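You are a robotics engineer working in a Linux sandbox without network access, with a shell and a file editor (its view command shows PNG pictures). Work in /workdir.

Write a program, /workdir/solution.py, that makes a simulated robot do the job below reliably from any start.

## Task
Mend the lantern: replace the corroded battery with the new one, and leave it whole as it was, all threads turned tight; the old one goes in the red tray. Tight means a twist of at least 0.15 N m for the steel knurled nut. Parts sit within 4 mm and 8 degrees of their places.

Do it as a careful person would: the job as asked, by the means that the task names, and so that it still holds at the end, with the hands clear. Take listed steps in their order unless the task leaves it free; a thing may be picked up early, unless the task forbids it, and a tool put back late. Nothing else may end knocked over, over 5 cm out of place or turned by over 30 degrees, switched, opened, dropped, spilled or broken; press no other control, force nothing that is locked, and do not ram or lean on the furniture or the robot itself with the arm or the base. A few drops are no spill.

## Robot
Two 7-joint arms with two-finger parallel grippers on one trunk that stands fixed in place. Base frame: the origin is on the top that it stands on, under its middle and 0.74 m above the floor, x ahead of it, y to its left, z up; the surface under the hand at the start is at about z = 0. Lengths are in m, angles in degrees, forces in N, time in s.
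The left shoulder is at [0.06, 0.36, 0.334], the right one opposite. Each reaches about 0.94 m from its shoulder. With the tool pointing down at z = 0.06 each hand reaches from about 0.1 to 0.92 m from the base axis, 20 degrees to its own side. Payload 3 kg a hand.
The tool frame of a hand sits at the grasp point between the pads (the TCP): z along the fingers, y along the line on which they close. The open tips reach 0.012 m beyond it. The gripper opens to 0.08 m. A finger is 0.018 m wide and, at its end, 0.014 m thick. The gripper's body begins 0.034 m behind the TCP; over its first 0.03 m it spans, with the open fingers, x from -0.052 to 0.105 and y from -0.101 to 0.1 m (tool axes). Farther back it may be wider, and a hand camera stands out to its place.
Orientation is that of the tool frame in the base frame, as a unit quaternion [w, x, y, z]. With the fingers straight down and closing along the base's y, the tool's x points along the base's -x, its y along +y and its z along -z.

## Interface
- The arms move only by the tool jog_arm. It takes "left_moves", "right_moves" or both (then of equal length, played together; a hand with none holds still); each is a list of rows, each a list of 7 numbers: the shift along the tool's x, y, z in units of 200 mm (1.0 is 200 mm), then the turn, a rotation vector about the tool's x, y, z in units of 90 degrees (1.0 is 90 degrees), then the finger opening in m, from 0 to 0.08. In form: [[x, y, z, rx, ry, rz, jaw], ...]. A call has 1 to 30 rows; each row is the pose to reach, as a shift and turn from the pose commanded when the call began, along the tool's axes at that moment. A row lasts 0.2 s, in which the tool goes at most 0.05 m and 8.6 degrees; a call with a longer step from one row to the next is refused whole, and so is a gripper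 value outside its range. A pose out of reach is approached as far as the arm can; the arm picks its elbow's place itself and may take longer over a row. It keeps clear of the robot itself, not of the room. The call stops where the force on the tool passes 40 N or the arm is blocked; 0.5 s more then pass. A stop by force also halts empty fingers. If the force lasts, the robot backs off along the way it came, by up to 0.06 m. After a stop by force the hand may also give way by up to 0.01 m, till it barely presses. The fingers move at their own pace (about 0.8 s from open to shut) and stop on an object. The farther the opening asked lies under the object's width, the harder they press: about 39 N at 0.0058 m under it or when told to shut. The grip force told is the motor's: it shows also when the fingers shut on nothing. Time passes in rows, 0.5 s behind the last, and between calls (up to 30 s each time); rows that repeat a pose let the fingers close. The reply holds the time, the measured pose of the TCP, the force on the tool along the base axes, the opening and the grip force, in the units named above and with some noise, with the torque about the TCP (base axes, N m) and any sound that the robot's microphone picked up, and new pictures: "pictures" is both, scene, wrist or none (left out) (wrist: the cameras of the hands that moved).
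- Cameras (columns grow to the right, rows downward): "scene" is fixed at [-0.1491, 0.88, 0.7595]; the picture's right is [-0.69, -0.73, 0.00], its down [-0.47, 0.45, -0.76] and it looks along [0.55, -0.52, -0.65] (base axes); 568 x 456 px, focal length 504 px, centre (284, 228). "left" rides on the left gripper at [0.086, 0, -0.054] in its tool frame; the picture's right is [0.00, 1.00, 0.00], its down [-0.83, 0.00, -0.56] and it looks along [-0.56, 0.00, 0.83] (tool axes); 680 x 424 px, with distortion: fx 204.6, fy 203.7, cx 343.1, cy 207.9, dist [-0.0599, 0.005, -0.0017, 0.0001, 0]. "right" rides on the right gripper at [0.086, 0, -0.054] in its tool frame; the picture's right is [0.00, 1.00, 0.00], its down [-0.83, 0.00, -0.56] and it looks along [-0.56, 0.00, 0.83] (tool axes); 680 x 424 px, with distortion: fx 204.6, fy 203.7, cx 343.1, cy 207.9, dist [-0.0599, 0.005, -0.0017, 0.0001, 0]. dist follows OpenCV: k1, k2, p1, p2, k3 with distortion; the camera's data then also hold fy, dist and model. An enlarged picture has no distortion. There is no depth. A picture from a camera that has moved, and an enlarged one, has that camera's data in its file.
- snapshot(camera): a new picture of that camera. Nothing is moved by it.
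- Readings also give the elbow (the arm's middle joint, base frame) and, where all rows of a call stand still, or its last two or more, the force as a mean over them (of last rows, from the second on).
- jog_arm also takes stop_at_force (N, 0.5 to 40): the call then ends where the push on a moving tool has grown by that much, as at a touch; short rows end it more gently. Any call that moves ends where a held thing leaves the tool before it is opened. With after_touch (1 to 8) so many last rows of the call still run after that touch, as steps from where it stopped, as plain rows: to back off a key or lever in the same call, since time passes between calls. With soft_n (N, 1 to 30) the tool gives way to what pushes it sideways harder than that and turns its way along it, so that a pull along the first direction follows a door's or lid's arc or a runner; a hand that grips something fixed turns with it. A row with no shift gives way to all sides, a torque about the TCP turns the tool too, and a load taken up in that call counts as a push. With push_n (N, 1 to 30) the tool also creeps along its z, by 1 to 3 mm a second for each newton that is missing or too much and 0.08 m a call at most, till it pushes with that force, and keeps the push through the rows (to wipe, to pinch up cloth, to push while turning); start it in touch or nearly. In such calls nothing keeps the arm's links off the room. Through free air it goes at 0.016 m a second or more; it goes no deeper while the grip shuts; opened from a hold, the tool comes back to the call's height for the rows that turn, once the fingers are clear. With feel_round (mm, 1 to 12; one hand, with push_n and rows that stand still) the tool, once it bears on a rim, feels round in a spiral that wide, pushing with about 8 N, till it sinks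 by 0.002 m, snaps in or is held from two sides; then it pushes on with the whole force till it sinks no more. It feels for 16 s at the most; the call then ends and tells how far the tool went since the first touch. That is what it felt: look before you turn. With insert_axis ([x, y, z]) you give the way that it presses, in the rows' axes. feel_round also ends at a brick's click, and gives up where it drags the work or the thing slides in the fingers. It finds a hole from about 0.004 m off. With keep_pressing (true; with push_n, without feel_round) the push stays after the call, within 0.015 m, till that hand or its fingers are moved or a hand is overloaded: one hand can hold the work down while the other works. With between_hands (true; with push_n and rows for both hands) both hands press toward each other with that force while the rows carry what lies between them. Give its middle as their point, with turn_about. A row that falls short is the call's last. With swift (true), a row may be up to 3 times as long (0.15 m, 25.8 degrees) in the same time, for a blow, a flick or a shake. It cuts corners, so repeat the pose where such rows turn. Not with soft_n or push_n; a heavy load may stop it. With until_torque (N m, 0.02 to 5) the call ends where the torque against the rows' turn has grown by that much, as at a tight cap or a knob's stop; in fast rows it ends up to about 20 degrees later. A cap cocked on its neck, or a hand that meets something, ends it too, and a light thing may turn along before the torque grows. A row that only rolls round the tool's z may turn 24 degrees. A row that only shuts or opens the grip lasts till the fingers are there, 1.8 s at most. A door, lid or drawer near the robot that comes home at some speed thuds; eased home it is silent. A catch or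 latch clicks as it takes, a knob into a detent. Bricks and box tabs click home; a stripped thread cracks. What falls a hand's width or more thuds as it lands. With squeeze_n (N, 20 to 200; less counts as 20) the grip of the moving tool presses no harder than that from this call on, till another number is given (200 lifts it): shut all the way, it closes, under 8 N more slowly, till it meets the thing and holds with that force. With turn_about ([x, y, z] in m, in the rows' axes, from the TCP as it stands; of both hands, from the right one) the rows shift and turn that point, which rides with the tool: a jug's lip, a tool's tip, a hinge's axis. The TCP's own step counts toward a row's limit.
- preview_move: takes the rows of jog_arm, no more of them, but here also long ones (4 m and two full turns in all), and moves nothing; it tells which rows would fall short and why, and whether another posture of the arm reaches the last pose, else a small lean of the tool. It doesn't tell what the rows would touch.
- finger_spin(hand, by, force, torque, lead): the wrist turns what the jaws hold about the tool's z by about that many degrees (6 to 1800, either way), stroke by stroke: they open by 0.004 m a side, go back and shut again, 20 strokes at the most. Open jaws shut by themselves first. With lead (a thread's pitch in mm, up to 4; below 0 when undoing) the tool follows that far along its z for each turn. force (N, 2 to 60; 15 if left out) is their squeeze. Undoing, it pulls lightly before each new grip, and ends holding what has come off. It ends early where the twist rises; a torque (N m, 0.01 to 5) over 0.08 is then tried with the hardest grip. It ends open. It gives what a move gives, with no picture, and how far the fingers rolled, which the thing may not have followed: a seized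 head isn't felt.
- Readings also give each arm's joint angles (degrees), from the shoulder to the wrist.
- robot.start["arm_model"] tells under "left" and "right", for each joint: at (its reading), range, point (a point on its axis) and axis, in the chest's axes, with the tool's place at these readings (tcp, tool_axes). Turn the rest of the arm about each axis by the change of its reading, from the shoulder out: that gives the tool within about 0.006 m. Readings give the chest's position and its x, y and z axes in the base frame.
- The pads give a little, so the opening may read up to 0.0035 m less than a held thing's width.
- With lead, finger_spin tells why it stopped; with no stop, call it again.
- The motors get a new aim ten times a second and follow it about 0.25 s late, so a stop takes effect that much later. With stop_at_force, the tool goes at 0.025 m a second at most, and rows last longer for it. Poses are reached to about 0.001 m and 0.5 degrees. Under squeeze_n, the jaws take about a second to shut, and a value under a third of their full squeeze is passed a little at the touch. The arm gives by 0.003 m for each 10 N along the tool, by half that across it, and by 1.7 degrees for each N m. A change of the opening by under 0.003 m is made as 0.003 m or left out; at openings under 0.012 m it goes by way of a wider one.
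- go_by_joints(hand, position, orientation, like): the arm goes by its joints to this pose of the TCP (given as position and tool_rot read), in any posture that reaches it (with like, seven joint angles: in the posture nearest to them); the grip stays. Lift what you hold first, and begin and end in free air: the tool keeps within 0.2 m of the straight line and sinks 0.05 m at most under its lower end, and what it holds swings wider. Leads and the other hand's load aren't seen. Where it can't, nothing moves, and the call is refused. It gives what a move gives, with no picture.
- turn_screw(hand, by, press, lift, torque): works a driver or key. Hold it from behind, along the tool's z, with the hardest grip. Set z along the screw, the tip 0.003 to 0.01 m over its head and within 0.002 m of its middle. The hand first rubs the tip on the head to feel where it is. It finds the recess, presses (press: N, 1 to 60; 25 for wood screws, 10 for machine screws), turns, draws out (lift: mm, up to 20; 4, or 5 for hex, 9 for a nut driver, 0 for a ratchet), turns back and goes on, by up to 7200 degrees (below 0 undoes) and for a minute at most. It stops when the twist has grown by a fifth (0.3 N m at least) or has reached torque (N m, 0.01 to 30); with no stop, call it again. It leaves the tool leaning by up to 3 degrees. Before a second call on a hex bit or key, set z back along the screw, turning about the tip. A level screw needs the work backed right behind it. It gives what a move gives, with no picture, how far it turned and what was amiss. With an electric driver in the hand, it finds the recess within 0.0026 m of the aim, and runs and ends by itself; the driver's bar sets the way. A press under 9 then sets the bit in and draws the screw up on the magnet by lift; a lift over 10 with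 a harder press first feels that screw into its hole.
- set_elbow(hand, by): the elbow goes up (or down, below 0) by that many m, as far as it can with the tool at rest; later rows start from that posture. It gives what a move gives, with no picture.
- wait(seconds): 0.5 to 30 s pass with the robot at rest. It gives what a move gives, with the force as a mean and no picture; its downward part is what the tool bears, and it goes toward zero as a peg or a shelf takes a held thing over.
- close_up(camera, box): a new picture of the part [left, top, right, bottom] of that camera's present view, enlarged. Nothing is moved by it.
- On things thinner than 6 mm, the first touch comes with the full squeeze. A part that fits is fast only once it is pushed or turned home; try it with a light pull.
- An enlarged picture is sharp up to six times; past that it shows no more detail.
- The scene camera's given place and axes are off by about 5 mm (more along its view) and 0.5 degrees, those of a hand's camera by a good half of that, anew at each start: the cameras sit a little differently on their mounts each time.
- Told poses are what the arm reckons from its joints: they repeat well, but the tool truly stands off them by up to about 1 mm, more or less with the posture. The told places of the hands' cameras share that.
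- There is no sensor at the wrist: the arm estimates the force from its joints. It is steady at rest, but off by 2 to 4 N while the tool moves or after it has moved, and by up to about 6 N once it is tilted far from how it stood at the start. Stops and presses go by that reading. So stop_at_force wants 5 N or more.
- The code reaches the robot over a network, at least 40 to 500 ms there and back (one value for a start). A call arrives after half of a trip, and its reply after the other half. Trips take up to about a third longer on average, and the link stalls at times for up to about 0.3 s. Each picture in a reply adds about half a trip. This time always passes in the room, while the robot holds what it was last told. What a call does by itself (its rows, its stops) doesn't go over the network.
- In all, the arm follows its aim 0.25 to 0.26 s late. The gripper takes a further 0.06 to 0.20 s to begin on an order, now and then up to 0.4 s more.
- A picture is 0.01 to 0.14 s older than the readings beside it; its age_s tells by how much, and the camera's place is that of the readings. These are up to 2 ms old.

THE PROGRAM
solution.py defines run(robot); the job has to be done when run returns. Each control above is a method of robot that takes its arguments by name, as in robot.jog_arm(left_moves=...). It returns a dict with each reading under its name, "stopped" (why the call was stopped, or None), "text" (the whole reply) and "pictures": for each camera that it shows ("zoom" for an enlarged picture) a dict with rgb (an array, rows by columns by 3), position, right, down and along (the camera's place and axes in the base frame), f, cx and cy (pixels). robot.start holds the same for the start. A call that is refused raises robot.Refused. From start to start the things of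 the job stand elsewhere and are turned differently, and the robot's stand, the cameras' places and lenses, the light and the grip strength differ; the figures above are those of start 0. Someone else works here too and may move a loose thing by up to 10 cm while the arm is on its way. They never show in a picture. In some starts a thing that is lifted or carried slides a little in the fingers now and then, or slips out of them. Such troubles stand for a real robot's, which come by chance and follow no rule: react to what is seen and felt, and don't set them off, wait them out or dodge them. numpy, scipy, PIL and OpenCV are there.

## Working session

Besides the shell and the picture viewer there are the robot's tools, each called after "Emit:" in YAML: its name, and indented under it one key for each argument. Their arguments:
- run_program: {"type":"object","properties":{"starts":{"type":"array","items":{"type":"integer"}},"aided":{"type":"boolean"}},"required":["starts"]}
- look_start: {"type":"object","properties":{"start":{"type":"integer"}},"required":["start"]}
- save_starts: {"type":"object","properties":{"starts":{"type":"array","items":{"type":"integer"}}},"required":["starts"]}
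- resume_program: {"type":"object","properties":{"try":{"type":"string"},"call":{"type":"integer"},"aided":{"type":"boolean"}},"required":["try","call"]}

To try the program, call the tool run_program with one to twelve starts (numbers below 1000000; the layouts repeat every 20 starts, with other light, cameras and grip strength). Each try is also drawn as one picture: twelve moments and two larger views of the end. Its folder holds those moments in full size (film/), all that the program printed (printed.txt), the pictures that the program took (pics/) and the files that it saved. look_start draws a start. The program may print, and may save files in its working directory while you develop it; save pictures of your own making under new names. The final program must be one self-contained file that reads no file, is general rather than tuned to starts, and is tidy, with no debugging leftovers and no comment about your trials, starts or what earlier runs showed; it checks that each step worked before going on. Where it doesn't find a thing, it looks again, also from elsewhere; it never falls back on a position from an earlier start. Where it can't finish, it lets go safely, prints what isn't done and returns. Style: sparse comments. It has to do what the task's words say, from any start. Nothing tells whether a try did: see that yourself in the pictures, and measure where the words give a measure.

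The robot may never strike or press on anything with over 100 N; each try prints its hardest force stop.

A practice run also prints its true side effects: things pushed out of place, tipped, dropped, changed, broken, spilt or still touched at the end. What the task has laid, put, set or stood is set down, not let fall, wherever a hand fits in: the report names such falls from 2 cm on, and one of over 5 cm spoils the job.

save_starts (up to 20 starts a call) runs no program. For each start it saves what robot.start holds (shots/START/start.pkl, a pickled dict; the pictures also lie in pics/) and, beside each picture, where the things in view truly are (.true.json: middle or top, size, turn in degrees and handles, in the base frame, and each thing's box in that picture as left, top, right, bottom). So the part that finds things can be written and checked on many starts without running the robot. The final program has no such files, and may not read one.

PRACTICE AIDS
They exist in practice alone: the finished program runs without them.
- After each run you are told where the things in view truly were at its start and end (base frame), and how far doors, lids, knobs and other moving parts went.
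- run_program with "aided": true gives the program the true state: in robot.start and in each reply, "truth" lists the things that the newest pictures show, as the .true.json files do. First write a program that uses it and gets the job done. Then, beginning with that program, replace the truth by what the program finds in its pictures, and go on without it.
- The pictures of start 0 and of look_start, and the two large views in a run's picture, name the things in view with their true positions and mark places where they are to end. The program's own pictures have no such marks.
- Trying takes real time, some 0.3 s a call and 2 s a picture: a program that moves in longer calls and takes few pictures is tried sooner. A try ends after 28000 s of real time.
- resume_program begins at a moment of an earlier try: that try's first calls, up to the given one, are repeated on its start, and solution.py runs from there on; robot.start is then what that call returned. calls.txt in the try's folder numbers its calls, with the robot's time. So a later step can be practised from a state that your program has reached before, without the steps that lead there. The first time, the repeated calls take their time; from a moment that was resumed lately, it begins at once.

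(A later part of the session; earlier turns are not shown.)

```bash
cd /workdir && grep -nE '^(def|class) |^    def ' solution.py | head -200; grep -niE 'torque|tight' solution.py
```

```text
16:class Trouble(Exception):
20:def turn(axis, degrees):
24:def down(yaw, pitch=0.0):
29:def wrap(angle, period=360.0):
33:def heading(v):
37:def yaw_of(R):
41:def lean_of(R):
45:def rotvec(R):
49:def spin(v):
53:class Pose:
56:    def __init__(self, p, R=np.eye(3)):
59:    def __matmul__(self, other):
62:    def __getitem__(self, index):
66:    def origin(self):
69:    def place(self, points):
72:    def local(self, points):
75:    def inverse(self):
78:    def nudged(self, d):
81:    def way_to(self, other):
84:    def apart(self, other):
89:    def raised(self, height):
92:    def at_least(self, z):
95:    def backed(self, length):
98:    def turned(self, degrees):
102:    def yaw(self):
106:def standing(x, y, z=0.0, yaw=0.0):
110:def every(places, turns):
114:class Arm:
120:    def __init__(self, robot, hand):
127:    def read(self, reply):
134:    def reaches(self, tool, margin=0.0):
143:    def underside(self, tool, opening):
151:    def sweep(self, tool):
158:    def polar(self, pose):
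167:    def from_polar(self, bearing, distance, height, *lean_and_roll):
172:    def steps(self, way, step, arc=False):
186:    def row(self, pose, jaw):
190:    def jog(self, poses_and_jaws, pressing=False, **options):
203:    def go(self, *way, jaw=None, step=0.04, arc=False, **options):
208:    def unwind(self, limit):
216:    def grip(self, jaw, pressing=False):
224:def ramp(value, zero, one):
228:def chroma(rgb):
232:class Lens:
235:    def __init__(self):
239:class View:
240:    def __init__(self, picture, lens, hidden_by=()):
252:    def colours(self):
273:    def bare(self):
278:    def depth_of_colour(self, points):
284:    def camera(self, extra=0.0):
288:    def project(self, points, extra=0.0):
299:    def inside(self, uv, margin=2):
302:    def unhidden(self, points, things):
309:def lookup(image, uv, outside=0.0):
315:def grid(centre, half, cell, z):
321:def box(x, y, z, corner=0.0):
329:def ring(x, radius, z, n=24):
334:def lathe(x, *profile):
338:def patch(x, y, z):
342:def spread(a, b, counts):
350:class Shape:
353:    def __init__(self, pieces, marks=()):
375:    def lying(self, R):
379:    def hides(self, points, eye):
389:    def cloud(self):
394:    def top(self, pose, points):
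406:    def from_above(self, pose):
422:    def facing(self, eye):
428:    def outline(self, pose, view, spacing, others=()):
442:def nearest_edges(view, uv, across, tint, reach):
471:def fit(shape, pose, views, doubt=FLAT, others=(), reach=0.004, calibrate=False):
499:def best_fit(shape, guesses, view, doubt=FLAT, others=(), reach=0.004):
508:def aligned(shape, pose, views, others, reach=0.01):
528:def likeness(sight, views, R=np.eye(3), places=np.zeros((1, 3))):
543:def search(shape, rest, views, centre, half, others, period, odds):
567:def on_edges(shape, poses, view, width):
581:def search_askew(shape, views, centre):
597:def judge(shape, guess, views, others, doubt=FLAT):
611:def holes(colour, radius, *heights, xs=(-STUD, STUD)):
615:def lamp(*profile):
641:def joined(*parts):
642:    def moved(items, part):
647:def hand_shape(opening):
656:def plates(*items):
670:def hand_points(opening):
675:def strain(tool, opening):
681:def between_fingers(shape, tool):
687:class Grip(Pose):
690:    def __init__(self, p, R, width, cost=0.0, play=0.012):
696:    def __getitem__(self, index):
699:    def skewed(self, shape, pose, skew):
705:def foremost(costs, grips, number):
711:def pinches(shape, play, axis, width, middle, span, aside=0):
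724:class Part:
727:    def __init__(self, name, shape, period=360, seat=(0.0, 0.0), grip=None, rests=(), pinch=()):
734:    def middle(self):
738:    def stands(self):
742:    def proud(self):
747:    def grips(self):
751:    def alike(self, pose):
754:    def releases(self, rest, grip):
767:    def tugs(self):
780:    def taking(self, pose):
784:    def to_go(self):
794:    def takings(self):
800:class Bench:
804:    def __init__(self, views, shoulder, chest, known):
820:    def index(self, points):
824:    def cover(self, shape, pose):
834:    def odds(self, places, ledge, views):
842:    def level_under(self, shape, pose):
849:    def room(self, things):
861:def cramp(room):
865:def cheapest(options, finish):
876:def best_of(costs, poses):
880:def chosen(best, complaint):
886:class Scene:
889:    def __init__(self, arm):
914:    def things(self, *without):
918:    def put_lantern(self, pose):
923:    def put(self, part, pose):
929:    def lose(self, part, why='is not where it was'):
933:    def seat(self, part):
936:    def seated(self, part):
940:    def in_tray(self, part):
943:    def fallen(self, height=0.12):
947:    def fallen_on(self, part):
950:    def room(self, *without):
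953:    def handy(self, p):
958:    def effort(self, gap, tool, opening, spare=0.004):
968:    def spots(self, gap, places, yaws, cloud, tools):
978:    def bench_spots(self, gap, cloud, tools):
983:    def parking(self, part, hold, to_go=np.inf):
998:    def tipping(self, part, side):
1006:    def free_place(self, part, hold):
1009:    def in_reach(self, part):
1031:    def next_grip(self, part):
1044:    def dragging(self, part):
1062:    def lantern_grip(self, *poses):
1068:    def lantern_place(self, hold, loose, aside):
1089:    def tray_place(self, part, hold):
1105:class Watcher(Scene):
1109:    def __init__(self, robot):
1117:    def picture(self, *things):
1129:    def clear_right_arm(self):
1132:    def rise(self):
1135:    def look_from(self, tool, *things):
1140:    def survey(self):
1155:    def looks_of(self, part):
1160:    def unclaimed(self, part, places):
1165:    def judged(self, part, guesses, views, doubt=FLAT):
1170:    def candidates(self, part, views, centre, half, rests, ledges=()):
1180:    def look_round(self, centre, half, height):
1190:    def examine(self, part, guess):
1210:    def check(self, part):
1214:    def find(self, part):
1228:    def watch(self):
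1238:    def fit_lantern(self, view, *guesses):
1248:    def see(self, part):
1264:    def see_on_studs(self, part):
1275:class Job(Watcher):
1276:    def __init__(self, robot):
1281:    def travel(self, goal):
1306:    def calibrate(self):
1315:    def approach(self, part, grip):
1326:    def close_on(self, part):
1331:    def holding(self):
1334:    def take(self, part):
1339:    def sight(self, part):
1350:    def see_hold(self):
1365:    def lower(self, tool, force=6):
1370:    def open(self):
1374:    def let_go(self, part):
1379:    def carry_lantern(self, pose):
1388:    def move_lantern(self, loose, aside=False):
1394:    def bring_lantern(self, pose):
1398:    def return_lantern(self, pose=None):
1407:    def at_nut(self, nut, angle=0.0):
1410:    def wind(self, nut, degrees):
1414:    def follow(self, nut, angles):
1421:    def spin_nut(self, nut, sign, strokes):
1433:    def wrench(self, nut, sign, steps):
1458:    def unscrew(self, nut):
1475:    def screw_on(self, nut):
1488:    def take_off(self, part, choose_place):
1503:    def tip_off(self, part, nut):
1511:    def set_down(self, release, rest):
1521:    def park(self):
1526:    def lift(self, part, grip):
1534:    def square_up(self, part, grip):
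1541:    def draw_out(self, part, tug, shift):
1556:    def set_right(self, part):
1572:    def pick_up(self, part):
1576:    def shift(self, part):
1580:    def put_on(self, part):
1603:    def remove(self, part):
1614:    def discard(self, part):
1621:    def refit(self, part):
1636:    def fetch(self, nut):
743:        """How far above its seat a nut stands, slack degrees from tight."""
1080:        for drag in () if aside else (-15, -30, -45):  # tightening the nuts turns the lantern that way
1279:        self.tight, self.dragged, self.patience = [], 0.0, 40
1482:                self.tight.append(nut)
1486:        raise Trouble('a nut does not turn tight')
1648:        while self.tight:
1649:            self.persist(self.remove, self.tight.pop())
1654:        while loose := [nut for nut in self.nuts[::-1] if nut not in self.tight]:
1658:            elif self.tight and not handy:
1739:                ('fit and tighten the nuts', self.refit_nuts), ('stand the lantern back', self.return_lantern), ('lift the hand clear', self.rise)]
```

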